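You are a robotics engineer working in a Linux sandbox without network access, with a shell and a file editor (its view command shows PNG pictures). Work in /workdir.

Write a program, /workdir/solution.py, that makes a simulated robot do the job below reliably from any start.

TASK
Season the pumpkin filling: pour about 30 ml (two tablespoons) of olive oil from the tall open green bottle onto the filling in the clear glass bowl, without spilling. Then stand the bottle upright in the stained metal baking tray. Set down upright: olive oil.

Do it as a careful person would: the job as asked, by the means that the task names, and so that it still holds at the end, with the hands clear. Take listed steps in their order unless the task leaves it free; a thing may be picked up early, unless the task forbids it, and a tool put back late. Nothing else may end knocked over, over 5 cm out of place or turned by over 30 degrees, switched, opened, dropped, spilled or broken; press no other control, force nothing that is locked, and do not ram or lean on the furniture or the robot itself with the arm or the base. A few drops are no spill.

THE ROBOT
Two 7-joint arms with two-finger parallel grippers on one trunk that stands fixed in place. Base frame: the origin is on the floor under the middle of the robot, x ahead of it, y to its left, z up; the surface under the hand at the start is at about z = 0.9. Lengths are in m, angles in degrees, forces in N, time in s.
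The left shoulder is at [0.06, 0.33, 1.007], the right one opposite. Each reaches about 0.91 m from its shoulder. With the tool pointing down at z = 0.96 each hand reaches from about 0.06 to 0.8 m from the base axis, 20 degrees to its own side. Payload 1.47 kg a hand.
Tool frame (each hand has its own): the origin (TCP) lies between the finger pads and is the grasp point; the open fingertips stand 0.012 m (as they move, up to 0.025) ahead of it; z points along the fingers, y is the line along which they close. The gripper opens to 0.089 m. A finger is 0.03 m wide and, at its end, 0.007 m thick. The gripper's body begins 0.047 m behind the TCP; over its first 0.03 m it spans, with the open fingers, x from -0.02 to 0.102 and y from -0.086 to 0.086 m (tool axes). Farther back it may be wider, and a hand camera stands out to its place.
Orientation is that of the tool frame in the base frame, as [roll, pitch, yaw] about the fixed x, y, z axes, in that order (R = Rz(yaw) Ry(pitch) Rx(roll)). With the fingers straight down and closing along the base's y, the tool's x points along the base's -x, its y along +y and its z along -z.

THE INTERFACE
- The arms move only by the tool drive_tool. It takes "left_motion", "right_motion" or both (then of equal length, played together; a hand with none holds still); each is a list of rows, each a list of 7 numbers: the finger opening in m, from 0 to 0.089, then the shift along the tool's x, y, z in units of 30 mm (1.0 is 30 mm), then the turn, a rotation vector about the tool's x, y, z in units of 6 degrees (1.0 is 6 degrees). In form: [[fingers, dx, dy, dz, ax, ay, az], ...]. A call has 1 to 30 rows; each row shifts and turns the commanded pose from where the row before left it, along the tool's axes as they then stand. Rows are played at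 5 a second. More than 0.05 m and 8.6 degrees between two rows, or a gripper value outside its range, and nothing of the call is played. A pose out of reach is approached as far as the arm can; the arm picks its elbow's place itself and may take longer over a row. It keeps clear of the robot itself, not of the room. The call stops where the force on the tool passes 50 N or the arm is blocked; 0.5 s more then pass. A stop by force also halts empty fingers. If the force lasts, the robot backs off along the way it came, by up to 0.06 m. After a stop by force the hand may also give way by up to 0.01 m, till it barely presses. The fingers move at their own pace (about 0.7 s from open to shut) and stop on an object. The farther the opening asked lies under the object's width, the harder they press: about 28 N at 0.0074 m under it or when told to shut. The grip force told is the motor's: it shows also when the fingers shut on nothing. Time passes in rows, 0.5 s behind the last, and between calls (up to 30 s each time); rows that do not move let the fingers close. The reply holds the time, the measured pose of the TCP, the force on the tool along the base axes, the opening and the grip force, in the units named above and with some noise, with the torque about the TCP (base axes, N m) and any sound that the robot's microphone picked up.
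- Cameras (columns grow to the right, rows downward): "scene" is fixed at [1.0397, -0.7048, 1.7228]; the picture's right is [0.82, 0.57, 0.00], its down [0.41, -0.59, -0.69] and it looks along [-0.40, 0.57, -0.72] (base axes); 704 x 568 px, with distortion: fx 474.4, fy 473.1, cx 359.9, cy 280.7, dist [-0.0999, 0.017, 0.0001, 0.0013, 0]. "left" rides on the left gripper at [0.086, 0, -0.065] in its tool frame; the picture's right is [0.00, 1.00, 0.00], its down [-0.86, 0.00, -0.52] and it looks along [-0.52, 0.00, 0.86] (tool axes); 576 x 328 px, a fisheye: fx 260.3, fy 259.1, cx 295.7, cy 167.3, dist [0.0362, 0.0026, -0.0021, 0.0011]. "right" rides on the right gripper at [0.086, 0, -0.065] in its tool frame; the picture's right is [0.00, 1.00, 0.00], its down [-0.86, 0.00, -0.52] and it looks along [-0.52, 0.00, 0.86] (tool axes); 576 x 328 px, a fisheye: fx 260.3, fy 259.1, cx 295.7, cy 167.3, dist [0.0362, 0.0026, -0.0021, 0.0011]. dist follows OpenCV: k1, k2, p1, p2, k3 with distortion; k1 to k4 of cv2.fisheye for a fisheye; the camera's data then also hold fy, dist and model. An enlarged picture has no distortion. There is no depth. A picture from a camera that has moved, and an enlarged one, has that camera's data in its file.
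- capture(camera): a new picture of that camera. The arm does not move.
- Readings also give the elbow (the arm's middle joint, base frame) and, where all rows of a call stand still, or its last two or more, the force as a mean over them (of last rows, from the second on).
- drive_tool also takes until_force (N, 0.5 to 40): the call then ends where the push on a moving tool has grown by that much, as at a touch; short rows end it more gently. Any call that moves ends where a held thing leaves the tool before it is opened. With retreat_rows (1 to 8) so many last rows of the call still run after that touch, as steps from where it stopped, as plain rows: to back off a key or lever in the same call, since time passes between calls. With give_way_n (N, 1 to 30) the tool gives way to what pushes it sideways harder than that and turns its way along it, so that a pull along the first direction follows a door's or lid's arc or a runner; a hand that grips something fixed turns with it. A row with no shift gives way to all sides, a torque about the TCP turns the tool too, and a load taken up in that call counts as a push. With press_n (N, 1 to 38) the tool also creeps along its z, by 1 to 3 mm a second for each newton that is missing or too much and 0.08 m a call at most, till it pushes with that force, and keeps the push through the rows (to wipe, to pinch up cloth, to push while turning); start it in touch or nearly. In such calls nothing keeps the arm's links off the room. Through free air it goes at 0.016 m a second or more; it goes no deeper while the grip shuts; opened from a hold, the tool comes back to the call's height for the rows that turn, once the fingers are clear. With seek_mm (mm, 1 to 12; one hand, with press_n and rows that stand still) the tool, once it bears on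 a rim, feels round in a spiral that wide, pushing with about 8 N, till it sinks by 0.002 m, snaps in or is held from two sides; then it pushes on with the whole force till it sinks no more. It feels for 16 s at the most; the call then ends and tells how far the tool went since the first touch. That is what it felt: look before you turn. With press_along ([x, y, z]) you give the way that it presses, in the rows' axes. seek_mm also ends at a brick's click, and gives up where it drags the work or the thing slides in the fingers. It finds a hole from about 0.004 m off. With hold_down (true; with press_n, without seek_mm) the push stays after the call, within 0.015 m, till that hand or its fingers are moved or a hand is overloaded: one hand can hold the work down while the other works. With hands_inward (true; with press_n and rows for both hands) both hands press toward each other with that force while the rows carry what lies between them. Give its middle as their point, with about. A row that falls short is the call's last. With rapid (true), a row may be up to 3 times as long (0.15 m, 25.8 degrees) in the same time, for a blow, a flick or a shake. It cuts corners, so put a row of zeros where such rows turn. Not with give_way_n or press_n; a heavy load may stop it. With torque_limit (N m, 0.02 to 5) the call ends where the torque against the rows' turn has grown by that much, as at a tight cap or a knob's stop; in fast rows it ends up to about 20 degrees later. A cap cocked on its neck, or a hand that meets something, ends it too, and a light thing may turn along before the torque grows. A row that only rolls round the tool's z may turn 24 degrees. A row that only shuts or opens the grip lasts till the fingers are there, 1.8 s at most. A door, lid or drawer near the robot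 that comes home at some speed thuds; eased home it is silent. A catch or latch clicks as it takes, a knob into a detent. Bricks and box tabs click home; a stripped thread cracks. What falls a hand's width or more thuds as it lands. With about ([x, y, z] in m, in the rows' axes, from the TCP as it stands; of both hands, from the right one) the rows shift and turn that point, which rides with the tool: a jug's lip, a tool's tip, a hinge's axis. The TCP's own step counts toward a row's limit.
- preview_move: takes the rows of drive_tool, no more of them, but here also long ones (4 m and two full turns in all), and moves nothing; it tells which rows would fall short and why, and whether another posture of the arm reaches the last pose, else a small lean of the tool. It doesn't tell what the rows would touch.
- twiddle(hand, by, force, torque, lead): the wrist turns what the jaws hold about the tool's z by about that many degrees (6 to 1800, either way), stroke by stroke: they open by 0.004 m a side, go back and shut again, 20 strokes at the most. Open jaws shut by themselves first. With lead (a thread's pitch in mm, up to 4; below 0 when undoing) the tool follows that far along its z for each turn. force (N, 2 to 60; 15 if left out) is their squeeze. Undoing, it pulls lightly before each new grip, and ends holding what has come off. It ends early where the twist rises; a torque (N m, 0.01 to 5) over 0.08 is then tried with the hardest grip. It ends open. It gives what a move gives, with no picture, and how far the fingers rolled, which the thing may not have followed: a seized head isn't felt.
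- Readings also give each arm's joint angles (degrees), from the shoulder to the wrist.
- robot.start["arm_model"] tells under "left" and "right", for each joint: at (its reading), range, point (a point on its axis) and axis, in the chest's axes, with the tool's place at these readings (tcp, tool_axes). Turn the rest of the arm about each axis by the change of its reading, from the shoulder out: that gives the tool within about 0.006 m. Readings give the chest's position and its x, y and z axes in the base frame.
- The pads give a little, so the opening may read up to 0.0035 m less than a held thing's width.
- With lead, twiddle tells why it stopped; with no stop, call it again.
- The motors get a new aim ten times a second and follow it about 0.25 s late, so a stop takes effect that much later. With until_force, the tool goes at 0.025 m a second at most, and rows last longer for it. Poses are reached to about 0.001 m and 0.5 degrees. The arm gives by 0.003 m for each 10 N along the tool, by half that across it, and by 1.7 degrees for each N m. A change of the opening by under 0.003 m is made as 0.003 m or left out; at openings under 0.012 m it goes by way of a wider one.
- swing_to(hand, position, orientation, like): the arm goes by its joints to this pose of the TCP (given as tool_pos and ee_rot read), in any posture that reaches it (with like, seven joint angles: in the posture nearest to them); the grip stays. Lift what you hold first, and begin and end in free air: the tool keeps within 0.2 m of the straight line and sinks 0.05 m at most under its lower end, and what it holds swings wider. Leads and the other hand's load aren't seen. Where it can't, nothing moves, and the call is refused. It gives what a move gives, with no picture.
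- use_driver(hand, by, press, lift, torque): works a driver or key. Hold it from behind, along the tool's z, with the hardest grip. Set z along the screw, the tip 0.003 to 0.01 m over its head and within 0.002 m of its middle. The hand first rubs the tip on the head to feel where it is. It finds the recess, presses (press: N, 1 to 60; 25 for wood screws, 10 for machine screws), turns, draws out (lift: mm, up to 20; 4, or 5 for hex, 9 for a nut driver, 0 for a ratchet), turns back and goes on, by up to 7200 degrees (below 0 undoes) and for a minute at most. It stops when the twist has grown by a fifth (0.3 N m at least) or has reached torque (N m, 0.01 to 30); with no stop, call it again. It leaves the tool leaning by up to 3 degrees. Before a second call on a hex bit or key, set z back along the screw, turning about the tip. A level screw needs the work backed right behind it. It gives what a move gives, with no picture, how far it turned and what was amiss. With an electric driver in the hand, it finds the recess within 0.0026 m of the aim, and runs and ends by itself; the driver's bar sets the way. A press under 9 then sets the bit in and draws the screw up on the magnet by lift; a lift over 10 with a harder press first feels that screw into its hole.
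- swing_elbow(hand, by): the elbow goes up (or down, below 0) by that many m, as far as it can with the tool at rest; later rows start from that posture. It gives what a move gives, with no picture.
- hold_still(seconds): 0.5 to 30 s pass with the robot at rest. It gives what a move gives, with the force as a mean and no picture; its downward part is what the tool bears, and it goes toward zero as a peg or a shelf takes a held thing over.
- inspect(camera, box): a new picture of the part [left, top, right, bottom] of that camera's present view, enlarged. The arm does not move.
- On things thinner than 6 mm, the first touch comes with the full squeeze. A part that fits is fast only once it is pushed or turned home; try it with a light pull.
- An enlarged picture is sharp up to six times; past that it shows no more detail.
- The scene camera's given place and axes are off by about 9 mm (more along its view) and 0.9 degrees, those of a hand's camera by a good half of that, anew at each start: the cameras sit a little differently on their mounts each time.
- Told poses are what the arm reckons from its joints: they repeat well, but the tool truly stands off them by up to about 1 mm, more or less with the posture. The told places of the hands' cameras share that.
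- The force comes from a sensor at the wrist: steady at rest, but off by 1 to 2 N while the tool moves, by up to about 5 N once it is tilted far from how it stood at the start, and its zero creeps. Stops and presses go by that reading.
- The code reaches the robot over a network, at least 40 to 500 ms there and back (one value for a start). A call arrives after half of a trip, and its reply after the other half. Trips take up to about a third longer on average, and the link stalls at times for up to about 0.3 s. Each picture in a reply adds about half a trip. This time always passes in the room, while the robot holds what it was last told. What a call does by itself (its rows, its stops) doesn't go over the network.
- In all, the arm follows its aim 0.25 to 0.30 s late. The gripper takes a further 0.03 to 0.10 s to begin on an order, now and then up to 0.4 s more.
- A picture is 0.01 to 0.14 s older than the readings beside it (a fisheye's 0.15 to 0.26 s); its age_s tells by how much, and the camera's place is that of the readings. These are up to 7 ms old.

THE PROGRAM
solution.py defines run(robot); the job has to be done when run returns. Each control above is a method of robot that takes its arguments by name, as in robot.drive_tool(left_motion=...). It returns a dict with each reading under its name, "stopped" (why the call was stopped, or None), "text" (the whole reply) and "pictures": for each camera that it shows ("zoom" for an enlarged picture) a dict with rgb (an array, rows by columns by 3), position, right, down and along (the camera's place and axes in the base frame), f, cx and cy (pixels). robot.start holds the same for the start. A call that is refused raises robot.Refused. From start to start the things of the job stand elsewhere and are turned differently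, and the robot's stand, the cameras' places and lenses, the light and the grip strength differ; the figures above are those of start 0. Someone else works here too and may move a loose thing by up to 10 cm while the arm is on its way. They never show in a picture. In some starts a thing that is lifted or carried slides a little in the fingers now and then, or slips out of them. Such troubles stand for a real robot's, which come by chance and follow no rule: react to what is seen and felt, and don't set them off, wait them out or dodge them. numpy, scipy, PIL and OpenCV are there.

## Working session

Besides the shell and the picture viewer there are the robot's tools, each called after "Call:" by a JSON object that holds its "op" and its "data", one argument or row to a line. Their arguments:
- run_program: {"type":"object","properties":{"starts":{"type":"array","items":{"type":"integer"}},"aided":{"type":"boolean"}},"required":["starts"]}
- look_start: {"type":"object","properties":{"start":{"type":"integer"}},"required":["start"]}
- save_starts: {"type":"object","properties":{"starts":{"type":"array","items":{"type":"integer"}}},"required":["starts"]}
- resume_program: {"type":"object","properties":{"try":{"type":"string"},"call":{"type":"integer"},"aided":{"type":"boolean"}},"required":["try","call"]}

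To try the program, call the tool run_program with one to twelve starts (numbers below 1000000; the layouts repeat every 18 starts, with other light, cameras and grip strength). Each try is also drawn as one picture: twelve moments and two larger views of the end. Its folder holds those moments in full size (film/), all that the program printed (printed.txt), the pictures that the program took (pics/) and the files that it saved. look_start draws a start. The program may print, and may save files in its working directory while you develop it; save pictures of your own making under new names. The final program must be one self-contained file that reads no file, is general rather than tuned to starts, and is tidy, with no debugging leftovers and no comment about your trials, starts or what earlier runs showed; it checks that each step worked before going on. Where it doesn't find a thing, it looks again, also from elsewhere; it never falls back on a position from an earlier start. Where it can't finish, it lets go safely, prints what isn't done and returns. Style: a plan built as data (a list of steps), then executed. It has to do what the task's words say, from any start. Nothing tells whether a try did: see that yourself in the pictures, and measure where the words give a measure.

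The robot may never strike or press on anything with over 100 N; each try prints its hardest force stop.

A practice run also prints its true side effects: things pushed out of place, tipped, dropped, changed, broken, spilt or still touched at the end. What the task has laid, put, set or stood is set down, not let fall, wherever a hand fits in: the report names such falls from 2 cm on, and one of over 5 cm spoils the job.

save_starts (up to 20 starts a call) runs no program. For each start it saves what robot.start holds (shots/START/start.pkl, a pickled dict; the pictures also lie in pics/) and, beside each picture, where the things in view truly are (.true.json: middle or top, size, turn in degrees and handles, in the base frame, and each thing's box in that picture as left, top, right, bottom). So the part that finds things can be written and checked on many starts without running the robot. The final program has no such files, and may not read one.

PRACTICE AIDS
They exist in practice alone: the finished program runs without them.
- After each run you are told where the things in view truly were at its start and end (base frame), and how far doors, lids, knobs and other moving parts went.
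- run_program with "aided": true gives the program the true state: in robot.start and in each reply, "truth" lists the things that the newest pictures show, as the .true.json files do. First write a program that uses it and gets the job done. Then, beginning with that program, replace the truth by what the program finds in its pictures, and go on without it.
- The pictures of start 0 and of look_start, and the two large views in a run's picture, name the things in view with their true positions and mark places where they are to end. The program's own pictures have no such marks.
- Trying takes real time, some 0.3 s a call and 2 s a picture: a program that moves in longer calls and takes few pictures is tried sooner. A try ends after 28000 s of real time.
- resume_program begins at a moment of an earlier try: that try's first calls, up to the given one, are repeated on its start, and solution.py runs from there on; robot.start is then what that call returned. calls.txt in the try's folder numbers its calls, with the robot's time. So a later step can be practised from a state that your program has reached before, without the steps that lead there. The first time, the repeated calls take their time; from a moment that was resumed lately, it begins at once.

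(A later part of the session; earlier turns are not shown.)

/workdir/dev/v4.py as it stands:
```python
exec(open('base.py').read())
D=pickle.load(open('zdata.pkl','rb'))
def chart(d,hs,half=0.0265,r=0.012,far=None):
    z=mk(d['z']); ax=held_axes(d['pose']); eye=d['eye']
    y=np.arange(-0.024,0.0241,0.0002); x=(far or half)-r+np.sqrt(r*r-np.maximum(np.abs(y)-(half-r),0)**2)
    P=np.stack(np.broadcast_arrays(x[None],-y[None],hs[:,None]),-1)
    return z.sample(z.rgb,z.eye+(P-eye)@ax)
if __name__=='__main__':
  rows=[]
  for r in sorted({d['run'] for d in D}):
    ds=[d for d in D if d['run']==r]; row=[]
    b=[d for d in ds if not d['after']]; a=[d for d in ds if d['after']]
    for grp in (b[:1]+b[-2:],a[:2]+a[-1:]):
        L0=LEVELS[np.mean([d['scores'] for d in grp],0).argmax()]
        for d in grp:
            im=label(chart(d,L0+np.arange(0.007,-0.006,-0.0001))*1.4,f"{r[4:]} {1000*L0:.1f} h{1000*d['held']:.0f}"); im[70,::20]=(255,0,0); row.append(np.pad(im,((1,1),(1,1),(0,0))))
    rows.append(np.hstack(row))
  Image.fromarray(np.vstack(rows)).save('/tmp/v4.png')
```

```bash
cd /workdir/dev; cat p4_gauge.py p5_job.py
```

```text
# ---------------------------------------------------------------- the bottle in the hand

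LEVELS = np.arange(0.08, 0.2, 0.00025)
OIL_RIM = rounded_square(0.0265, 0.012, 0.0013)
OIL_RIM = np.roll(OIL_RIM, len(OIL_RIM) // 4, axis=0)[:len(OIL_RIM) // 2]


def held_axes(pose):
    """The axes of a bottle that the hand holds, as rows: ahead, left and up."""
    return np.array([pose[1][:, 2], -pose[1][:, 1], pose[1][:, 0]])


def fit_shoulder(view, axes, expected, doubt):
    """Where the camera is in the held bottle's frame, and how well the bottle's outline shows there (0 to 1)."""
    eye, doubt = expected, np.array(doubt)
    for blur, reach, step in ((1.4, 2.5 * doubt, (0.0005, 0.0005, 0.001)), (1.0, 0.0008, (0.0002, 0.0002, 0.0001))):
        slopes = view.slopes(blur)

        def score(eyes):
            outlines = view.eye + (bottle_sides(eyes, np.arange(0.16, 0.26, 0.0015)) - eyes[:, None, None]) @ axes
            rows = view.project(outlines)[..., 1]
            weights = (rows > 2) * (rows < 0.8 * view.size[1]) * np.minimum(np.abs(np.gradient(rows, axis=2)), 8)
            shown = (evidence(view.edges(slopes, outlines), 0.7) * weights).sum((1, 2)) / (weights.sum((1, 2)) + 1)
            return shown - 0.01 * (((eyes - expected) / doubt) ** 2).sum(1)

        eye, clearness = search(score, eye, reach, step)
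    return eye, clearness


def level_scores(view, axes, eye):
    """How well the far half of the oil's edge shows at each of LEVELS, looking in through the bottle's wall."""
    entry = eye[2] + (LEVELS - eye[2]) * (eye[0] + BOTTLE_HALF) / (eye[0] - OIL_RIM[:, 0].max())
    seeming = LEVELS + SHOULDER_LENS * np.maximum(entry - SHOULDER_HEIGHTS[0], 0)
    outlines = OIL_RIM + seeming[:, None, None] * UP - eye
    weights = np.where(OIL_RIM[:, 0] > OIL_RIM[:, 0].max() - 0.0002, 0.5, 1.0)
    slopes = view.slopes(0.9)
    return np.max([evidence(view.edges(slopes, view.eye + (outlines + [0, aside, 0]) @ axes), 0.5) @ weights
                   for aside in np.linspace(-0.0012, 0.0012, 7)], axis=0) / weights.sum()


class Gauge:
    """Reads from the hand's own camera at what height the bottle is held, and where the oil may stand in it."""

    def __init__(self, view, pose):
        """view and pose are those with the bottle gripped, but still standing."""
        axes, self.first_held_at = held_axes(pose), pose[0][2] - TABLE_Z
        expected = axes @ (view.eye - at(pose[0], TABLE_Z))
        self.first_eye, _ = fit_shoulder(view, axes, expected, (0.004, 0.0015, 0.0015))

    def read(self, view, pose):
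        """(the height at which the bottle is held, the scores of LEVELS), or None if no bottle shows."""
        axes = held_axes(pose)
        eye, clearness = fit_shoulder(view, axes, self.first_eye + 0.015 * UP, (0.0007, 0.0007, 0.02))
        DEBUG.append((eye, clearness))
        if clearness < 0.5:
            return None
        return self.first_held_at + eye[2] - self.first_eye[2], level_scores(view, axes, eye)


class Oil:
    """The oil's level: what the last pour leads one to expect, and what the pictures since then show."""

    def __init__(self):
        self.first = None
        self.onset_error = 0.0
        self.likely = np.zeros(len(LEVELS))
        self.sightings = []

    def level(self):
        """The level, as the newest picture has it, and by how much it scores better than any other."""
        scores = np.mean(self.sightings, axis=0) + self.likely
        apart = np.abs(LEVELS - LEVELS[scores.argmax()])
        near = apart < 0.0013
        return LEVELS[near][self.sightings[-1][near].argmax()], scores.max() - scores[apart > 0.0025].max()

    def onset(self, level):
        """The tilt at which oil of a level begins to run over the lip."""
        return 95.0 - 76.0 * level + self.onset_error

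    def tilt_for(self, level, amount):
        """The tilt at which one go pours an amount; the lip acts as a weir."""
        return self.onset(level) + (max(amount, 0.0) / FLOW_ML) ** (1 / FLOW_POWER)

    def expect(self, level, amount):
        """Forget the pictures so far, as an amount is about to leave."""
        drop = amount / ML_PER_M
        surprise = (LEVELS - level + drop) / (0.001 + 0.2 * drop)
        self.likely = -np.minimum(0.04 * surprise ** 2, 0.25) - (LEVELS > level + 0.002)
        self.sightings = []
SHOULDER_LENS=0.2


# ---------------------------------------------------------------- the robot's controls

class Hardware:
    """The robot's controls, in terms of poses."""

    def __init__(self, robot):
        self.robot, self.now = robot, dict(robot.start)
        self.models = {hand: ArmModel(robot.start, hand) for hand in HANDS}
        self.openings = dict.fromkeys(HANDS, OPEN)
        self.mounts = {hand: Mount(robot.start["pictures"][hand]) for hand in HANDS}

    def call(self, control, **arguments):
        try:
            reply = getattr(self.robot, control)(**arguments)
        except self.robot.Refused as refusal:
            raise Trouble(f"{control} was refused: {refusal}") from refusal
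        self.now.update(reply)
        return reply

    def pose(self, hand):
        angles = self.now[f"{hand}_ee_rot"]
        return np.array(self.now[f"{hand}_tool_pos"]), Rotation.from_euler("xyz", angles, degrees=True).as_matrix()

    def joints(self, hand):
        return np.radians(self.now[f"{hand}_joint angles"])

    def balls(self, hand):
        return self.models[hand].balls(self.joints(hand))

    def drive(self, hand, poses, **options):
        """Drive through poses, one a row. Gives the reason if it was stopped."""
        rows = [[self.openings[hand], *(a[1].T @ (b[0] - a[0]) / ROW_SHIFT).tolist(),
                 *(a[1].T @ turn_between(a[1], b[1]) / ROW_TURN).tolist()]
                for a, b in zip([self.pose(hand)] + poses, poses)]
        for first in range(0, len(rows), ROWS_A_CALL):
            reply = self.call("drive_tool", **{f"{hand}_motion": rows[first:first + ROWS_A_CALL]}, **options)
            if reply["stopped"]:
                return reply["stopped"]
        return None

    def follow(self, hand, poses):
        """Drive through poses in free air, and make sure that the hand arrived."""
        stopped = self.drive(hand, poses)
        if stopped or not alike(self.pose(hand), poses[-1], 0.008, 3.0):
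            raise Trouble(f"the {hand} hand did not arrive ({stopped or 'out of reach'})")

    def move(self, hand, goals, step=0.025, angle=6.0):
        self.follow(hand, through(self.pose(hand), goals, step=step, angle=angle))

    def swing(self, hand, goal):
        """Go straight to a set of joint angles, in stages that are too short to stray."""
        start = self.joints(hand)
        stages = int(np.abs(goal - start).max() / np.radians(60)) + 1
        for joints in np.linspace(start, goal, stages + 1)[1:]:
            tcp, axes = self.models[hand].forward(joints)[:2]
            with warnings.catch_warnings():
                warnings.simplefilter("ignore")  # Level hands lie at the roll-pitch-yaw singularity.
                angles = Rotation.from_matrix(axes).as_euler("xyz", degrees=True)
            reply = self.call("swing_to", hand=hand, position=tcp.tolist(), orientation=angles.tolist(),
                              like=np.degrees(joints).tolist())
            if reply["stopped"]:
                raise Trouble(f"the {hand} arm was stopped ({reply['stopped']})")

    def fingers(self, hand, opening):
        """Open or shut the fingers. Gives the gap that is left between them."""
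        self.openings[hand] = opening
        self.drive(hand, [self.pose(hand)])
        return self.now[f"{hand}_finger_gap"]

    def upward_force(self, hand):
        return self.call("hold_still", seconds=0.6)[f"{hand}_mean force"][2]

    def view(self, camera, picture):
        view = View(picture)
        if camera in HANDS:
            view.eye += self.pose(camera)[1] @ self.mounts[camera].offset
        return view

    def look(self, camera):
        picture = self.call("capture", camera=camera)["pictures"][camera]
        if camera in HANDS and self.openings[camera] == OPEN:
            self.mounts[camera].learn(picture, self.pose(camera))
        return self.view(camera, picture)

    def zoom(self, camera, view, point, radius):
        """An enlarged picture of a ball-shaped place, from a camera that has not moved since it took view."""
        middle = view.project(point)
        half = view.focal[0] * radius / np.linalg.norm(point - view.eye)
        box = np.concatenate([np.clip(middle - half, 0, view.size - 20), np.clip(middle + half, 20, view.size)])
        reply = self.call("inspect", camera=camera, box=[int(edge) for edge in box])
        return self.view(camera, reply["pictures"]["zoom"])


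# ---------------------------------------------------------------- the job

class Job:
    """What is known and what has been done so far."""

    def __init__(self, robot):
        self.arms = Hardware(robot)
        self.bottle = self.bowl = self.tray = None
        self.watching = {}
        self.grasp = self.gauge = self.station = None
        self.hand_is = "away"
        self.label_ahead = False
        self.tare = 0.0
        self.held_at = GRIP_HEIGHT
        self.trail = []
        self.oil = Oil()
        self.poured = 0.0
        self.pulses = 0

    @property
    def hand(self):
        return self.grasp.hand

    @property
    def idle(self):
        return HANDS[1 - HANDS.index(self.hand)]

    @property
    def pose(self):
        return self.arms.pose(self.hand)

    def arm(self, **things):
        """The working arm's model, what it has to keep clear of, and its joints."""
        room = Room(self.arms.balls(self.idle), self.bowl, **things)
        return self.arms.models[self.hand], room, self.arms.joints(self.hand)

    def has_poured(self):
        return self.poured > POUR_ML - POUR_SLACK


def look_over_table(job):
    """Find the three things with all cameras; if one is missing, look again from other places."""
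    arms = job.arms
    for eye, target in WATCH_POSTS:
        for hand, side in zip(HANDS, (-1, 1)):
            (tcp, axes), post = arms.pose(hand), watch_pose(np.multiply(eye, (1, side, 1)), target)
            arms.move(hand, [(at(0.3 * tcp + 0.7 * post[0], WATCH_HEIGHT), axes), post])
            job.watching[hand] = arms.joints(hand)
        views = [arms.look(camera) for camera in CAMERAS]
        bottle, bowl, tray = spot_bottle(views), find_bowl(views), find_tray(views)
        if bottle is not None:
            closer = [arms.zoom(hand, view, at(bottle.xy, TABLE_Z + 0.11), 0.16) for hand, view in zip(HANDS, views[1:])]
            bottle = fit_bottle(closer, bottle, 0.03)
        missing = [name for name, thing in (("bottle", bottle), ("bowl", bowl), ("tray", tray)) if thing is None]
        if not missing:
            job.bottle, job.bowl, job.tray = face_clear_side(closer, bottle), bowl, tray
            return
    raise Trouble(f"no {' and no '.join(missing)} in sight")


def faces_label(bottle, azimuth):
    return abs(wrap(azimuth - bottle.yaw, 180)) > 45


def reach_over_bottle(job):
    """Choose the arm and the side, best one where the oil shows through clear glass, and go above it."""
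    joints = {hand: job.arms.joints(hand) for hand in HANDS}
    grasp = plan_grasp(job.arms.models, joints, job.bottle.xy, job.bottle.yaw, job.bowl, job.tray,
                       lambda option: 0.45 if faces_label(job.bottle, option.azimuth) else 1.0)
    if grasp is None:
        raise Trouble("neither arm has room to take the bottle")
    job.grasp, job.hand_is = grasp, "above"
    job.arms.swing(job.hand, grasp.hover)


def line_up(job):
    """Bring the open hand square behind the bottle, looking anew after every larger move."""
    grasp = job.grasp
    for _ in range(5):
        bottle, here = fit_bottle([job.arms.look(job.hand)], job.bottle, 0.12), job.pose
        if bottle is None or np.linalg.norm(bottle.xy - job.bottle.xy) > BOTTLE_MOVED:
            raise Trouble("the bottle is no longer where it was")
        azimuth = azimuth_of(here[1]) + wrap(bottle.yaw + grasp.skew - azimuth_of(here[1]), 90)
        hover, near, around = grasp_poses(bottle.xy, azimuth, grasp.standoff)
        route = [hover, near] if job.hand_is == "above" else [near]
        model, room, joints = job.arm(bottle=bottle.xy)
        least, joints = rehearse(model, room, joints, through(here, route))
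        if min(least, rehearse_entry(model, room, joints, near, around)[0]) <= 0:
            raise Trouble("the bottle stands awkwardly for this grasp")
        job.bottle, job.label_ahead, job.hand_is = bottle, faces_label(bottle, azimuth), "behind"
        job.arms.move(job.hand, route)
        if alike(here, near, 0.015, 6.0):
            return
    raise Trouble("the bottle does not stay in one place")


def grip_bottle(job):
    arms, (tcp, axes) = job.arms, job.pose
    job.hand_is = "around"
    arms.move(job.hand, [(tcp + job.grasp.standoff * axes[:, 2], axes)], step=0.015)
    job.tare = arms.upward_force(job.hand)
    gap = arms.fingers(job.hand, SHUT)
    if not 2 * BOTTLE_HALF - 0.006 < gap < 2 * BOTTLE_HALF + 0.012:
        raise Trouble(f"the fingers shut to {1000 * gap:.0f} mm, which is not the bottle's width")
    job.gauge = Gauge(arms.look(job.hand), job.pose)
    job.held_at = job.gauge.first_held_at


def bears_bottle(job):
    return job.tare - job.arms.upward_force(job.hand) > LEAST_WEIGHT


def check_hold(job, slide_limit=np.inf):
    """Feel and see how the upright bottle hangs in the fingers, and note what shows of the oil. Gives the view."""
    borne = bears_bottle(job)
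    view = job.arms.look(job.hand)
    reading = job.gauge.read(view, job.pose)
    if reading is not None:
        job.held_at = reading[0]
        job.oil.sightings.append(reading[1])
    if not borne or reading is None:
        raise Trouble("the bottle has slipped from the grip")
    if job.held_at > GRIP_HEIGHT + slide_limit:
        raise Trouble(f"the bottle has slid {1000 * (job.held_at - GRIP_HEIGHT):.0f} mm down in the fingers")
    return view


def carry(job, route):
    """Take the upright bottle along a level route, just over the things on the table."""
    height = TABLE_Z + CARRY_GAP + job.held_at
    job.arms.move(job.hand, [(at(place, height), axes) for place, axes in [job.pose] + route], step=0.02, angle=5)


def lift_bottle(job):
    job.hand_is, job.trail = "holding", [job.pose]
    tcp, axes = job.pose
    job.arms.move(job.hand, [(tcp + CARRY_GAP * UP, axes)], step=0.01)
    check_hold(job, LIFT_SLIDE)


def look_at_bowl(job):
    """Check the hold, and give where the bowl is now, or None if it is hidden."""
    views = [check_hold(job, CARRY_SLIDE)] + [job.arms.look(camera) for camera in ("scene", job.idle)]
    return find_bowl(views, job.bowl)


def carry_to_bowl(job):
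    """Carry the bottle beside the bowl in short legs, and take a new way if the bowl has been moved."""
    route = None
    for _ in range(12):
        bowl = look_at_bowl(job)
        if bowl is not None and np.linalg.norm(bowl - job.bowl) > BOWL_MOVED:
            job.bowl, route = bowl, None
        if route is None:
            plan = plan_pour(*job.arm(held_at=job.held_at), job.tray)
            if plan is None:
                raise Trouble("there is no room to pour with this grasp")
            route, job.station = through(job.pose, plan[1], step=0.02, angle=10), plan[2:]
        if not route:
            if bowl is None:
                raise Trouble("the bowl is not to be seen")
            job.bowl = bowl
            return
        leg, route = route[:10], route[10:]
        job.trail += leg
        carry(job, leg)
    raise Trouble("the bowl does not stay in one place")


def tip_bottle(job, tilt):
    """Tip the bottle over the bowl for a moment and right it again."""
    def poses(tilts):
        return [pour_pose(job.bowl, *job.station, angle, job.held_at) for angle in tilts]

    try:
        job.arms.move(job.hand, poses([0]))
        job.arms.follow(job.hand, poses([*np.linspace(0, tilt - 11, 15)[1:], tilt - 7]))
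        job.arms.follow(job.hand, poses([tilt - 3] + [tilt] * (1 + DWELL_ROWS) + [tilt - 3, *np.linspace(tilt - 8, 0, 15)]))
    finally:
        left = np.degrees(np.arccos(min(job.pose[1][2, 0], 1.0)))
        if left > 3:
            job.arms.follow(job.hand, poses(np.linspace(left, 0, 16)[1:]))


def read_level(job):
    """The oil's level; where it is in doubt, the bottle is raised to see it against another background."""
    for _ in range(2):
        if job.oil.level()[1] > 0.08:
            break
        tcp, axes = job.pose
        job.arms.move(job.hand, [(tcp + 0.02 * UP, axes)], step=0.01)
        check_hold(job)
    level = job.oil.level()[0]
    job.oil.first = job.oil.first or level
    job.poured = (job.oil.first - level) * ML_PER_M
    return level


def pour(job):
    """Pour in short goes, reading the oil's level after each, until the amount is right."""
    oil, level = job.oil, read_level(job)
    while not job.has_poured():
        if job.pulses >= MOST_PULSES:
            raise Trouble("the oil does not come out as it should")
        wanted = (POUR_ML - job.poured) * (1.0 if job.pulses else FIRST_SHARE)
        tilt = oil.tilt_for(level, wanted)
        oil.expect(level, wanted)
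        job.pulses += 1
        tip_bottle(job, tilt)
        check_hold(job)
        before, level = level, read_level(job)
        oil.onset_error += np.clip(tilt - oil.tilt_for(before, (before - level) * ML_PER_M), -0.7, 0.7)
        print(f"Tipped to {tilt:.1f} degrees: {job.poured:.0f} ml poured so far.")
        if not job.has_poured():
            bowl = look_at_bowl(job)
            if bowl is None or np.linalg.norm(bowl - job.bowl) > BOWL_MOVED:
                carry_to_bowl(job)
            else:
                job.bowl = bowl


def look_at_tray(job):
    tray = find_tray([job.arms.look(camera) for camera in ("scene", job.idle)], job.tray)
    job.tray = tray or job.tray
    return tray


def carry_to_tray(job):
    if look_at_tray(job) is None:
        raise Trouble("the tray is not to be seen")
    for _ in range(4):
        plan = plan_set_down(*job.arm(held_at=job.held_at), job.tray)
        if plan is None:
            raise Trouble("the tray is out of reach with this grasp")
        job.trail += plan[1]
        carry(job, plan[1])
        check_hold(job)
        look_at_tray(job)
        if well_inside(job.tray, job.pose[0], 0.08):
            return
    raise Trouble("the tray does not stay in one place")


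def lower_bottle(job):
    """Lower the bottle, the last of the way very slowly, until what lies under it takes its weight."""
    for depth in (0.008, 0.02, 0.02):
        tcp, axes = job.pose
        standing = TABLE_Z + job.held_at
        close, lowest = (at(tcp, min(tcp[2], standing + 0.01)), axes), (at(tcp, standing - depth), axes)
        way = line((tcp, axes), close, step=0.005) + line(close, lowest, step=0.0015)
        if job.arms.drive(job.hand, way, until_force=4):
            job.arms.drive(job.hand, [(job.pose[0] - 0.0015 * UP, axes)])
        if not bears_bottle(job):
            return
    raise Trouble("nothing takes the bottle's weight")


def set_down(job):
    """Lower the bottle, and make sure that it is the tray's floor that it has met."""
    lower_bottle(job)
    tcp, axes = job.pose
    reading = job.gauge.read(job.arms.look(job.hand), job.pose)
    if reading is not None and tcp[2] - reading[0] > TRAY_FLOOR + 0.01:
        job.held_at = reading[0]
        carry(job, [])
        raise Trouble("the bottle has met something higher than the tray's floor")


def let_go(job):
    """Open the fingers and draw them back from the standing bottle."""
    if job.arms.fingers(job.hand, OPEN) < OPEN - 0.01:
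        raise Trouble("the fingers do not open")
    job.hand_is, (tcp, axes) = "around", job.pose
    job.bottle = Bottle(tcp[:2], azimuth_of(axes) + 90 * job.label_ahead)
    job.arms.move(job.hand, [(tcp - job.grasp.standoff * axes[:, 2], axes)], step=0.015)
    job.hand_is = "behind"


def check_result(job):
    bottle = fit_bottle([job.arms.look(job.hand)], job.bottle, 0.03)
    look_at_tray(job)
    if bottle is None or not well_inside(job.tray, bottle.xy, 0.045):
        raise Trouble("the bottle is not seen standing in the tray")


def rise(job):
    """Take the empty hand up and away from the bottle, as far as there is room."""
    tcp, axes = job.pose
    model, room, joints = job.arm()
    way = line(job.pose, grasp_poses(tcp + job.grasp.standoff * axes[:, 2], azimuth_of(axes), job.grasp.standoff)[0])
    while way and rehearse(model, room, joints, way, -0.3)[0] <= -0.3:
        way.pop()
    job.hand_is = "above"
    if way:
        job.arms.follow(job.hand, way)


def release(job):
    """Stand a held bottle back where it was taken from, and get the fingers off it."""
    if job.hand_is == "holding" and bears_bottle(job):
        if len(job.trail) > 1:
            carry(job, job.trail[-2::-1])
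            job.trail = job.trail[:1]
        lower_bottle(job)
    if job.hand_is in ("holding", "around"):
        let_go(job)


def withdraw(job):
    """Take the working arm back to where it watches the table from."""
    release(job)
    if job.hand_is == "behind":
        rise(job)
    if job.hand_is == "above":
        job.arms.swing(job.hand, job.watching[job.hand])
        job.hand_is = "away"


@dataclass(frozen=True)
class Step:
    """One step of the plan. If it fails, remedy is run and the plan goes on from the step resume."""
    name: str
    action: object
    remedy: object
    resume: object
    needless: object = None


PLAN = [
    Step("find the bottle, the bowl and the tray", look_over_table, withdraw, look_over_table),
    Step("reach over the bottle", reach_over_bottle, withdraw, look_over_table),
    Step("line up with the bottle", line_up, withdraw, look_over_table),
    Step("grip the bottle", grip_bottle, release, line_up),
    Step("lift the bottle", lift_bottle, release, line_up),
    Step("carry the bottle to the bowl", carry_to_bowl, release, line_up, Job.has_poured),
    Step("pour the oil onto the filling", pour, release, line_up, Job.has_poured),
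    Step("carry the bottle to the tray", carry_to_tray, release, line_up),
    Step("set the bottle down in the tray", set_down, release, line_up),
    Step("let go of the bottle", let_go, release, check_result),
    Step("see that the bottle stands in the tray", check_result, withdraw, look_over_table),
    Step("take the hand clear", rise, release, check_result),
]


def run(robot):
    job, index, setbacks = Job(robot), 0, 0
    while index < len(PLAN) and setbacks <= MOST_SETBACKS:
        step = PLAN[index]
        try:
            if not (step.needless and step.needless(job)):
                step.action(job)
            index += 1
        except Trouble as trouble:
            print(f"Could not {step.name}: {trouble}.")
            setbacks += 1
            try:
                step.remedy(job)
            except Trouble as further:
                print(f"Could not recover: {further}.")
                break
            index = [other.action for other in PLAN].index(step.resume)
    if index < len(PLAN):
        print("Not done: " + "; ".join(step.name for step in PLAN[index:]) + ".")
    else:
        print(f"Done: about {job.poured:.0f} ml poured, and the bottle stands in the tray.")
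```

```bash
cd /workdir/dev; cat base.py aid2.py mode_spill.py; echo ------; cat zdata.py; echo ------; cat ev.py; echo -----; cat z2.py; echo -----; cat e1.py; echo ----; cat e2.py; echo ----; cat e3.py; echo; echo ---- ; cat flow2.py; cat true_ml.json
```

```text
import pickle,json,time,sys,glob,os
for _f in sorted(glob.glob('/workdir/dev/p[0-4]_*.py')): exec(compile(open(_f).read(),_f,'exec'))
from sheet import sheet
def euler(e): return Rotation.from_euler('xyz',e,degrees=True).as_matrix()
def tr(r,name):
    t=[t for t in r.get('truth',[]) if t['name']==name]
    return t[0] if t else None
def u8(a): return np.clip(a,0,255).astype(np.uint8)
def load(run): return pickle.load(open(run+'/log.pkl','rb'))
def pose_of(now,h): return np.array(now[h+'_tool_pos']),euler(now[h+'_ee_rot'])
def runs(pat='006'): return sorted(glob.glob(f'/workdir/runs/{pat}_start*'),key=lambda r:(r.split('/')[-1][:3],int(r.split('start')[-1])))
def short(run): return run.split('/')[-1].replace('_start','/')
def pic(l): return list(l[3]['pictures'].values())[0]
def label(im,t):
    im=np.ascontiguousarray(u8(im)); cv2.putText(im,t,(3,14),cv2.FONT_HERSHEY_SIMPLEX,0.5,(255,0,255),1,cv2.LINE_AA); return im
from PIL import Image
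def mounts(run):
    f=run+'/mounts.pkl'
    if not os.path.exists(f):
        L=load(run); res={}
        for h in HANDS:
            m=Mount({'rgb':np.array(Image.open(f'{run}/pics/000_{h}.png').convert('RGB'))})
            ls=[l for l in L if l[0]=='capture' and l[2]['camera']==h and l[4][h+'_finger_gap']>0.087][:4]
            for l in ls[:-1]: m.brightest=np.maximum(m.brightest,pic(l)['rgb'])
            if ls: m.learn(pic(ls[-1]),pose_of(ls[-1][4],h))
            res[h]=m.offset
        pickle.dump(res,open(f.replace('/runs/','/dev/cache_').replace('/mounts','_mounts'),'wb')); return res
def mounts_c(run):
    f='/workdir/dev/cache_'+run.split('/')[-1]+'_mounts.pkl'
    return pickle.load(open(f,'rb')) if os.path.exists(f) else mounts(run)
_M={}
def models():
    if not _M:
        d=pickle.load(open('/workdir/shots/0/start.pkl','rb')); _M.update({h:ArmModel(d,h) for h in HANDS})
    return _M
def view_of(run,l):
    c=l[2]['camera']; M=models()
    v=View(pic(l))
    if c!='scene': v.eye=v.eye+pose_of(l[4],c)[1]@mounts_c(run)[c]
    return v
def view2(l):
    v=View(pic(l)); c=l[2]['camera']
    if c!='scene': v.eye=v.eye+pose_of(l[4],c)[1]@l[7]['mounts'][c]
    return v
def held_views(L):
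    return [(i,l) for i,l in enumerate(L) if l[0]=='capture' and l[2]['camera']==l[6] and l[4][l[6]+'_finger_gap']<0.08]
def gauge_of(L,i):
    g=Gauge.__new__(Gauge); st=L[min(i+1,len(L)-1)][7]; g.first_eye,g.first_held_at=st['first_eye'],st['first_held']; return g
def mk(d):
    v=View.__new__(View); v.__dict__.update(d); v.rgb=np.float32(v.rgb); return v


# ================= practice logging
import pickle, inspect as _I
LOG=[]; TRUTH={}; JOB=[]; MODE={}
_call=Hardware.call
def _logged(self,control,**a):
    r=_call(self,control,**a)
    tag=[f.function for f in _I.stack(0) if f.function in {s.action.__name__ for s in PLAN}|{'release','withdraw','tip_bottle','extra','read_level','scan'}]
    for t in r.get('truth',[]) or []:
        old=TRUTH.get(t['name']); TRUTH[t['name']]=t
        k='centre' if 'centre' in t else 'top'
        if t['name'] in ('olive oil bottle','glass mixing bowl','baking tray') and old and np.linalg.norm(np.subtract(t[k],old[k])[:2])>0.008 and not (t['name'].startswith('olive') and (JOB[0].hand_is=='holding' or 'let_go' in tag or 'check_result' in tag)):
            print('MOVED',t['name'],old[k],t[k],tag,self.now['time'])
    j=JOB[0]
    LOG.append((control,tag,a,r,{k:v for k,v in self.now.items() if k not in('pictures','text')},dict(TRUTH),j.grasp and j.hand,
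                dict(held_at=j.held_at,label=j.label_ahead,bowl=j.bowl,tray=j.tray,bottle=j.bottle and (j.bottle.xy,j.bottle.yaw),station=j.station,poured=j.poured,first=j.oil.first,
                     mounts={h:self.mounts[h].offset.copy() for h in HANDS},first_eye=j.gauge and j.gauge.first_eye,first_held=j.gauge and j.gauge.first_held_at)))
    return r
Hardware.call=_logged
_init=Job.__init__
def _jinit(self,robot):
    _init(self,robot); JOB.append(self)
    for t in robot.start.get('truth',[]) or []: TRUTH[t['name']]=t
Job.__init__=_jinit
_rl=read_level
def read_level(job):
    l=_rl(job); print(f'L {1000*l:.1f} m {job.oil.level()[1]:.2f} n {len(job.oil.sightings)} held {1000*job.held_at:.0f}'+(' label' if job.label_ahead else '')); return l
_run=run
def run(robot):
    try: _run(robot)
    finally:
        print('t',JOB[0].arms.now['time'],JOB[0].grasp and JOB[0].hand)
        pickle.dump(LOG,open('log.pkl','wb'))
_pp=pour_pose
def pour_pose(bowl, azimuth, way, tilt, held_at):
    p,R=_pp(bowl, azimuth, way, tilt, held_at)
    return p-0.16*way*level_hand(azimuth)[:,1],R
------
exec(open('base.py').read())
TRUE=json.load(open('true_ml.json'))
out=pickle.load(open('zdata.pkl','rb')) if os.path.exists('zdata.pkl') and 'new' not in sys.argv else []
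have={d['run'] for d in out}
for run in runs('009')+runs('01[0-9]')+runs('02[0-9]'):
    if short(run) not in TRUE or short(run) in have: continue
    L=load(run); tips=[i for i,l in enumerate(L) if 'tip_bottle' in l[1]]
    h=L[-1][6]
    mo=[l[7]['mounts'][h] for l in L if l[1][:1]==['grip_bottle']][0]
    def V(l):
        v=View(pic(l)); v.eye=v.eye+pose_of(l[4],h)[1]@mo; return v
    g=None; gs=None
    for i,l in enumerate(L):
        if not(l[0]=='capture' and l[2]['camera']==h): continue
        scan='scan' in l[1]; pose=pose_of(l[4],h)
        if l[1][0]=='grip_bottle' and not scan: g=Gauge(V(l),pose); continue
        if not(i+1<len(L) and L[i+1][0]=='inspect' and (scan or l[4][h+'_finger_gap']<0.08)): continue
        v=V(l)
        if scan:
            if gs is None: gs=Gauge(v,pose); p0=pose; e0=v.eye.copy()
            eye=gs.first_eye+held_axes(pose)@(v.eye-e0); held=pose[0][2]-TABLE_Z; c=1
            seen=fit_shoulder(v,held_axes(pose),gs.first_eye+0.015*UP,(0.0007,0.0007,0.02))
        else:
            eye,c=fit_shoulder(v,held_axes(pose),g.first_eye+0.015*UP,(0.0007,0.0007,0.02)); held=g.first_held_at+eye[2]-g.first_eye[2]; seen=(eye,c)
        t=l[5].get('olive oil bottle'); th=0.144-(pose[1].T@(np.array(t['centre'])-pose[0]))[0] if t else None
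        z=V(L[i+1]); z.rgb=u8(z.rgb); sc=level_scores(v,held_axes(pose),eye); v.rgb=u8(v.rgb)
        out.append(dict(run=short(run),i=i,scan=scan,after=sum(i>t for t in tips[2::3]),tag=l[1],v=v.__dict__,z=z.__dict__,pose=pose,eye=eye,held=held,true_held=th,scores=sc,label=l[7]['label'],ml=TRUE[short(run)],seen=seen))
pickle.dump(out,open('zdata.pkl','wb')); print(len(out))
------
exec(open('z2.py').read().split("if __name__=='__main__':\n  import")[0])
REF={'009/39':(169.7,162.5),'009/40':(145.7,140.0),'009/41':(147.3,141.1),'009/42':(182.8,174.4),'009/43':(181.5,170.7),'009/44':(177.9,169.8),'009/46':(145,136.6),'009/47':(166.5,159.7),'009/48':(145.7,136.7),'009/49':(167.8,164.1),'009/50':(162.4,155.2),'009/51':(154.3,145.7),
'010/52':(165.6,156.0),'010/53':(137.1,128.9),'010/54':(165.5,163.8),'010/55':(151.3,143.1),'010/56':(172,164.1),'010/57':(180.5,171.8),'010/59':(154.7,147.1),'010/60':(159.8,154.0),'010/61':(158.9,150.3),'010/62':(138.9,130.3),'010/63':(154.1,145.5),'010/64':(140.9,134.4)}
if os.path.exists('ref2.json'): REF.update(json.load(open('ref2.json')))
DD=[d for d in D if 0.12<d['held']<0.152 and d['run'] in REF and (d['scan'] or d['run'] not in ('010/55','010/56'))]
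for d in DD: d['V']=mk(d['v']); d['ax']=held_axes(d['pose']); d['ref']=REF[d['run']][d['after']]/1000
def app_of(L,eye):
    a=np.arange(0.06,0.22,0.0002); return np.interp(L,true_of(a,eye),a)
def evaluate(fn,name,show=False,sel=lambda d:True):
    E=[];Mg=[]; ds=[d for d in DD if sel(d)]
    for d in ds:
        s=fn(d); d['s']=s; ap=np.abs(LEVELS-d['ref']); near=ap<0.0018
        E.append(LEVELS[near][s[near].argmax()]-d['ref']); Mg.append(s[near].max()-s[ap>0.0025].max())
    E=1000*np.array(E); Mg=np.array(Mg); lab=np.array([d['label'] for d in ds])
    print(f"{name:28s} n {len(E)} bias {E.mean():.2f} sd {E.std():.2f} wrong {(Mg[~lab]<0).sum()}+{(Mg[lab]<0).sum()} low {(Mg[~lab]<0.05).sum()}+{(Mg[lab]<0.05).sum()} margin pct {np.round(np.percentile(Mg,[1,5,25,50]),2)}",flush=True)
    if show: print([(d['run'],d['i'],round(1000*d['held']),round(m,2),round(float(1000*(LEVELS[d['s'].argmax()]-d['ref'])),1)) for d,m in zip(ds,map(float,Mg)) if m<0.03])
    return ds,E,Mg
-----
exec(open('lens.py').read().split("if __name__=='__main__':\n    R")[0])
def true_of(app,eye,P=(0.18979,0.19678,0.83,0.00558,-0.00414)):
    slope=(eye[2]-app)/(0.0265-eye[0]); entry=eye[2]-slope*(-0.0305-eye[0])
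    return app-slope*(P[3]*np.interp(entry,[P[0],P[1],0.222],[0,1,P[2]])+P[4])
RAMP=(0.19153,0.1963,0.43,0.00465,0)
if __name__=='__main__':
  import itertools
  out={}
  for r,g in itertools.groupby([d for d in D if not d['scan']],lambda d:d['run']):
    g=list(g); o=''
    for after in (0,1):
        ds=[d for d in g if d['after']==after]; L0=LEVELS[np.mean([d['scores'] for d in ds],0).argmax()]
        for d in ds:
            hs=L0+np.arange(0.009,-0.005,-0.0001); p=profile(d,hs); k=find_peaks(p,height=0.68*p.max(),prominence=0.05)[0]; k=k[0] if len(k) else p.argmax()
            out[r,d['i']]=hs[k]; o+=f" {1000*true_of(hs[k],d['eye']):.1f}"
        o+=' |'
    print(r,'L' if g[0]['label'] else ' ',f"{g[0]['ml']/2.85:.1f}",o)
  pickle.dump(out,open('zapp.pkl','wb'))
-----
exec(open('ev.py').read())
def A(d,blur=0.9,far=0.5,against=0.5,tau=0.1,rim=OIL_RIM,up=0.0,side=1.0):
    view,axes,eye=d['V'],d['ax'],d['eye']
    outlines=rim+app_of(LEVELS,eye)[:,None,None]*UP-eye
    weights=np.where(rim[:,0]>rim[:,0].max()-0.0002,far,np.where(rim[:,0]<0.0145,side,1.0)); slopes=view.slopes(blur)
    s=np.max([evidence(view.edges(slopes, view.eye + (outlines + [0, aside, 0]) @ axes)*0.1/tau, against) @ weights for aside in np.linspace(-0.0012, 0.0012, 7)], axis=0) / weights.sum()
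    return s
if __name__=='__main__':
    evaluate(A,'base',True)
    for tau in (0.05,0.025): evaluate(lambda d:A(d,tau=tau),f'tau {tau}')
    for b in (0.6,1.3): evaluate(lambda d:A(d,blur=b,tau=0.05),f'blur {b} tau .05')
    for sd in (0,0.5): evaluate(lambda d:A(d,side=sd,tau=0.05),f'side {sd}')
    for f in (0.25,1): evaluate(lambda d:A(d,far=f,tau=0.05),f'far {f}')
    for a in (0,0.8): evaluate(lambda d:A(d,against=a,tau=0.05),f'against {a}')
----
exec(open('e1.py').read().split("if __name__")[0])
from scipy.ndimage import maximum_filter1d
def top(s,lam,a=6,b=22):
    ab=np.max([np.roll(s,-k) for k in range(a,b)],axis=0)
    return s-lam*np.maximum(ab-np.median(s),0)
def cached(key,**k):
    def f(d):
        if key not in d: d[key]=A(d,**k)
        return d[key]
    return f
if __name__=='__main__':
  for nm,k in dict(a=dict(tau=0.05,side=0.3,against=0.6),b=dict(tau=0.05,side=0.3,against=0.6,blur=0.6,far=0.7),c=dict(tau=0.08,side=0.3,against=0.3)).items():
    f=cached(nm,**k)
    for lam in (0,0.3,0.5,0.7): evaluate(lambda d:top(f(d),lam),f'{nm} lam {lam}',show=(nm=='a' and lam==0.5))
    evaluate(lambda d:top(f(d),0.5,8,22),f'{nm} lam .5 from 2mm')
----
def run(robot):
    b=Bot(robot)
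    try: go(b,robot)
    finally: b.save()
def go(b,robot):
    S=robot.start; h='right'
    b.show=lambda *a:None
    bt=truth(S,'olive oil bottle'); bowl=np.array(truth(S,'glass mixing bowl')['centre']); tray=np.array(truth(S,'baking tray')['top'])
    B=np.array(bt['centre']); az=(bt['yaw']-45)%90+45
    c=Chain(S,h); cl=Chain(S,'left')
    for hh in ('left','right'):
        p,R=b.pose(hh); b.move(hh,[p[0],p[1],1.32],tag='up')
    b.move('left',[0.35,0.35,1.3],tag='away')
    R=side(az); G=np.array([B[0],B[1],1.025]); pre=G-R[:,2]*0.1
    hi=pre+[0,0,0.25]
    q=c.ik(hi,R,np.radians([20,6,-3,100,100,90,-140]))
    b.swing(h,hi,R,q)
    b.move(h,pre,R,tag='down')
    r=b.call('capture','near',camera=h)
    b.call('inspect','near',camera=h,box=[200,0,400,328])
    b.move(h,G,R,step=0.015,tag='in')
    b.fingers(h,0.0)
    b.move(h,G+[0,0,0.045],R,step=0.01,tag='lift')
    R=side(90)
    W=np.array([bowl[0]-0.205,bowl[1],1.07])
    b.move(h,W,R,tag='carry')
    p,Rl=look_pose(np.array([bowl[0]-0.16,bowl[1]+0.27,1.15]),[bowl[0]-0.16,bowl[1],1.03])
    q=cl.ik(p,Rl,np.radians([105.3, -49.7, -114.3, 100.3, 56.1, 85.7, -117.1]))
    b.swing('left',p,Rl,q)
    cam=b.call('capture','obs',camera='left')['pictures']['left']
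    b.call('inspect','whole',camera='left',box=box_about(cam,W+[0,0,0.02],150))
    def pose(a):
        back=np.interp(a,[0,45,70],[0.205,0.205,0.172]); z=np.interp(a,[0,15,45,70,85],[.045,.05,.045,.03,.035])
        return np.array([bowl[0]-back,bowl[1],1.025+z]),R@rotvec([0,0,np.radians(a)])
    def measure(tag):
        b.weigh(h,3,tag)
        b.call('inspect','level '+tag,camera='left',box=box_about(cam,W+[0,0.03,0.035],55))
        b.call('capture','hand '+tag,camera=h)
    measure('0')
    for n,(a,t) in enumerate([(81,4),(82,4),(83,4),(84,2),(84,2),(84,8),(84,25),(85,2),(85,2),(86,2),(86,2),(87,2),(88,2),(89,2),(90,2)]):
        up=list(np.linspace(0,a-8,13)[1:])+[a-6,a-4,a-2,a]
        b.path(h,[pose(x) for x in up],'tilt')
        t0=b.now['time']; print(n,a,t,t0,b.now[h+'_ee_rot'],truth(b.now,'olive oil bottle')['centre'])
        b.call('inspect',f'stream {n}',camera='left',box=box_about(cam,[bowl[0]-0.02,bowl[1],1.03],55))
        b.call('hold_still',seconds=t)
        b.call('inspect',f'stream2 {n}',camera='left',box=box_about(cam,[bowl[0]-0.02,bowl[1],1.03],55))
        print('   dwell',b.now['time']-t0)
        b.path(h,[pose(x) for x in np.linspace(a,0,15)[1:]],'back')
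        measure(str(n+1))
    b.move(h,[0.5,tray[1],1.07],side(60),tag='carry')
    b.move(h,[tray[0],tray[1],1.07],side(45),tag='carry')
    b.move(h,[tray[0],tray[1],1.01],step=0.005,until_force=4,tag='set')
    b.fingers(h,0.089)
    p,R=b.pose(h)
    b.move(h,p-R[:,2]*0.1,tag='back')
    b.call('capture','end',camera=h)
    b.call('inspect','end',camera=h,box=[200,0,400,328])

----
exec(open('ev.py').read().split("DD=[")[0])
import re
from scipy.optimize import least_squares
TRUE=json.load(open('true_ml.json'))
rows=[]
for run in runs('009')+runs('010'):
    r=short(run); L=load(run); h=L[-1][6]
    tilt=float(re.search(r'tilt ([\d.]+)',open(run+'/printed.txt').read()).group(1))
    t=[i for i,l in enumerate(L) if 'tip_bottle' in l[1]]
    p0,p1,p2=[pose_of(L[i][4],h) for i in t[:3]]
    meas=np.degrees(np.arccos(p1[1][2,0])); pitch=np.degrees(np.arcsin(p1[1][2,2]))
    held=L[t[0]][7]['held_at']; ha=[l[7]['held_at'] for l in L[t[2]:t[2]+6]][-1]
    dur=L[t[2]][4]['time']-L[t[1]][4]['time']; way=L[t[0]][7]['station'][1]
    gap=L[t[1]][4][h+'_finger_gap']; mom=np.array(L[t[1]][4][h+'_moment'])@p1[1][:,2]*way
    rows.append((REF[r][0],tilt,TRUE[r],meas-(tilt-7),pitch,1000*held,1000*ha,dur,way,h=='left',1000*gap,mom,L[t[1]][4][h+'_grip_force'],r))
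pickle.dump(rows,open('flowrows.pkl','wb'))
A=np.array([x[:-1] for x in rows],float); Lv,T,ml=A[:,0],A[:,1],A[:,2]
f=lambda p:p[0]*np.maximum(T-(p[1]-p[2]*(Lv-150)),0)**2.45
s=least_squares(lambda p:f(p)-ml,[0.9,83.65,0.076],loss='soft_l1'); res=ml-f(s.x); print(s.x,res.std())
print('L tilt ml dtilt pitch held held2 dur way left gap mom grip')
for x,e in sorted(zip(rows,res),key=lambda x:x[1]): print(f'{e:+.1f}',' '.join(f'{float(v):.2f}' for v in x[:-1]),x[-1])
{"009/39": 23, "009/40": 15, "009/41": 18, "009/42": 25, "009/43": 33, "009/44": 23, "009/46": 24, "009/47": 21, "009/48": 25, "009/49": 10, "009/50": 23, "009/51": 25, "010/52": 28, "010/53": 23, "010/54": 5, "010/55": 24, "010/56": 23, "010/57": 27, "010/59": 25, "010/60": 17, "010/61": 25, "010/62": 25, "010/63": 25, "010/64": 19}
```

```bash
cd /workdir; ls; ls tries | tail -40; nproc
```

```text
dev
pics
runs
shots
solution.py
start0
2ls: cannot access 'tries': No such file or directory
```

```bash
cd /workdir/dev; python flow2.py; cat lens.py | head -20; cat mode_cal.py; for r in /workdir/runs/008_start*; do echo $r; grep -E "Tipped|Done|^L " $r/printed.txt; ls $r; done 2>/dev/null | head -80
```

```text
[8.58942312e-01 8.37749138e+01 8.20340090e-02] 2.5567537397313793
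L tilt ml dtilt pitch held held2 dur way left gap mom grip
-5.3 147.30 87.84 18.00 -0.04 0.00 125.50 125.40 5.80 1.00 0.00 61.50 -0.14 27.40 009/41
-4.6 140.90 88.39 19.00 -0.29 -0.30 124.60 124.60 6.10 1.00 0.00 61.10 -0.17 27.40 010/64
-4.3 165.50 85.15 5.00 0.05 -0.29 124.00 123.60 6.00 -1.00 0.00 62.80 -0.13 27.60 010/54
-4.0 154.30 87.63 25.00 -0.03 0.10 125.80 125.70 5.80 1.00 0.00 61.10 -0.14 25.60 009/51
-2.8 166.50 86.30 21.00 0.00 0.00 125.40 125.20 5.80 -1.00 1.00 63.20 -0.15 27.60 009/47
-2.2 177.90 85.46 23.00 -0.36 -0.10 129.20 129.00 5.90 1.00 0.00 61.20 -0.24 26.00 009/44
-1.3 172.00 85.88 23.00 -0.38 -0.10 131.50 131.30 6.00 1.00 0.00 60.80 -0.20 27.50 010/56
-1.0 165.60 86.70 28.00 -0.10 -0.30 125.10 127.30 5.80 1.00 0.00 62.40 -0.17 27.90 010/52
-0.7 159.80 86.41 17.00 -0.01 -0.10 143.40 143.40 6.00 -1.00 1.00 61.10 -0.28 28.30 010/60
-0.6 145.70 87.39 15.00 -0.19 0.00 139.00 149.20 6.10 1.00 0.00 61.20 -0.25 26.70 009/40
-0.4 169.70 86.01 23.00 -0.31 0.20 130.10 130.40 5.90 -1.00 1.00 61.20 -0.19 27.70 009/39
-0.2 137.10 88.67 23.00 -0.07 -0.10 124.80 125.10 6.00 -1.00 0.00 61.20 -0.11 27.30 010/53
+0.0 182.80 85.04 25.00 -0.14 -0.10 124.90 125.00 6.20 -1.00 1.00 61.20 -0.16 27.20 009/42
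+0.4 145.00 88.05 24.00 -0.25 -0.10 125.60 125.70 5.90 1.00 0.00 61.10 -0.07 28.00 009/46
+0.5 167.80 84.98 10.00 -0.28 0.29 132.60 136.50 6.30 -1.00 0.00 61.20 -0.22 22.50 009/49
+0.6 145.70 88.05 25.00 -0.15 0.20 124.30 124.30 5.80 1.00 0.00 61.30 -0.17 27.90 009/48
+1.6 162.40 86.47 23.00 -0.27 0.10 130.00 142.50 5.90 -1.00 0.00 61.20 -0.21 27.00 009/50
+1.7 158.90 86.89 25.00 -0.19 -0.20 126.00 125.90 6.20 1.00 0.00 61.20 -0.20 27.90 010/61
+2.0 180.50 85.23 27.00 -0.23 0.29 124.70 131.90 6.00 -1.00 1.00 61.20 -0.16 27.50 010/57
+2.2 138.90 88.50 25.00 -0.10 0.00 125.30 125.60 5.80 1.00 0.00 61.20 -0.08 27.70 010/62
+2.4 154.70 87.19 25.00 -0.09 0.00 125.00 125.30 6.10 1.00 0.00 61.60 -0.14 27.60 010/59
+2.9 151.30 87.36 24.00 -0.36 0.10 130.20 135.80 5.90 -1.00 0.00 60.80 -0.19 23.90 010/55
+3.4 181.50 85.43 33.00 -0.23 -0.10 125.10 125.20 5.90 1.00 0.00 61.20 -0.13 28.10 009/43
+4.1 154.10 87.12 25.00 -0.32 0.00 128.50 128.50 6.10 1.00 0.00 61.20 -0.19 23.80 010/63
exec(open('v4.py').read().split("if __name__")[0])
from scipy.signal import find_peaks
def profile(d,hs,sig=0.00025,lo=50,hi=191):
    C=np.log(chart(d,hs)+12)[:,lo:hi]
    S=cv2.GaussianBlur(C,(0,0),sigmaX=4,sigmaY=sig/0.0001)
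    G=-np.gradient(S,axis=0)*sig/0.0001
    e=np.tanh(np.maximum(G.mean(2),-0.3*G.mean(2))/0.04)[:,::4]
    n=e.shape[1]; t=np.linspace(-1,1,n); best=0
    for a in np.arange(-9,10,1.5):
        for b in np.arange(-9,10,3):
            idx=np.clip(np.arange(len(hs))[:,None]+np.round(a*t+b*(t*t-1/3)).astype(int),0,len(hs)-1)
            best=np.maximum(best,e[idx,np.arange(n)].mean(1)-0.004*abs(a)-0.004*abs(b))
    return best
if __name__=='__main__':
    R=[]; rows=[]
    for r in sorted({d['run'] for d in D if d['scan']}):
        ds=sorted([d for d in D if d['run']==r and d['scan']],key=lambda d:d['eye'][2]); L0=LEVELS[np.mean([d['scores'] for d in ds[:4]],0).argmax()]
        for d in ds:
            hs=L0+np.arange(0.010,-0.004,-0.0001); p=profile(d,hs); k=find_peaks(p,height=0.68*p.max(),prominence=0.05)[0]; k=k[0] if len(k) else p.argmax()
            R.append((int(r[4:]),*d['eye'],hs[k],p[k]))
_ch=check_hold
def check_hold(job, slide_limit=np.inf):
    view=_ch(job,slide_limit)
    eye=DEBUG[-1][0]; ax=held_axes(job.pose)
    lv=job.oil.level()[0]
    job.arms.zoom(job.hand,view,view.eye+(np.array([0.026,0,lv-0.004])-eye)@ax,0.033)
    return view
def pour(job):
    oil, level = job.oil, read_level(job)
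    wanted=(10,17,24,30)[int(abs(job.arms.robot.start['pictures']['scene']['f'])*10)%4]
    tilt = oil.tilt_for(level, wanted); oil.expect(level, wanted); job.pulses+=1
    tip_bottle(job, tilt); check_hold(job); read_level(job)
    print(f'wanted {wanted} tilt {tilt:.2f} est {job.poured:.1f}')
    for k in range(2):
        tcp, axes = job.pose
        job.arms.move(job.hand, [(tcp + 0.025 * UP, axes)], step=0.01); check_hold(job)
    job.poured=99
PLAN[6]=replace(PLAN[6],action=pour)
/workdir/runs/008_start37
L 159.0 m 0.10 n 4 held 125
L 147.3 m 0.09 n 2 held 130
Tipped to 86.7 degrees: 33 ml poured so far.
Done: about 33 ml poured, and the bottle stands in the tray.
calls.txt
film
film.png
log.pkl
pics
printed.txt
solution.py
/workdir/runs/008_start38
L 162.3 m 0.12 n 3 held 133
L 155.8 m 0.02 n 3 held 133
Tipped to 86.5 degrees: 19 ml poured so far.
L 148.8 m 0.28 n 1 held 146
Tipped to 86.4 degrees: 38 ml poured so far.
Done: about 38 ml poured, and the bottle stands in the tray.
calls.txt
film
film.png
log.pkl
pics
printed.txt
solution.py
```

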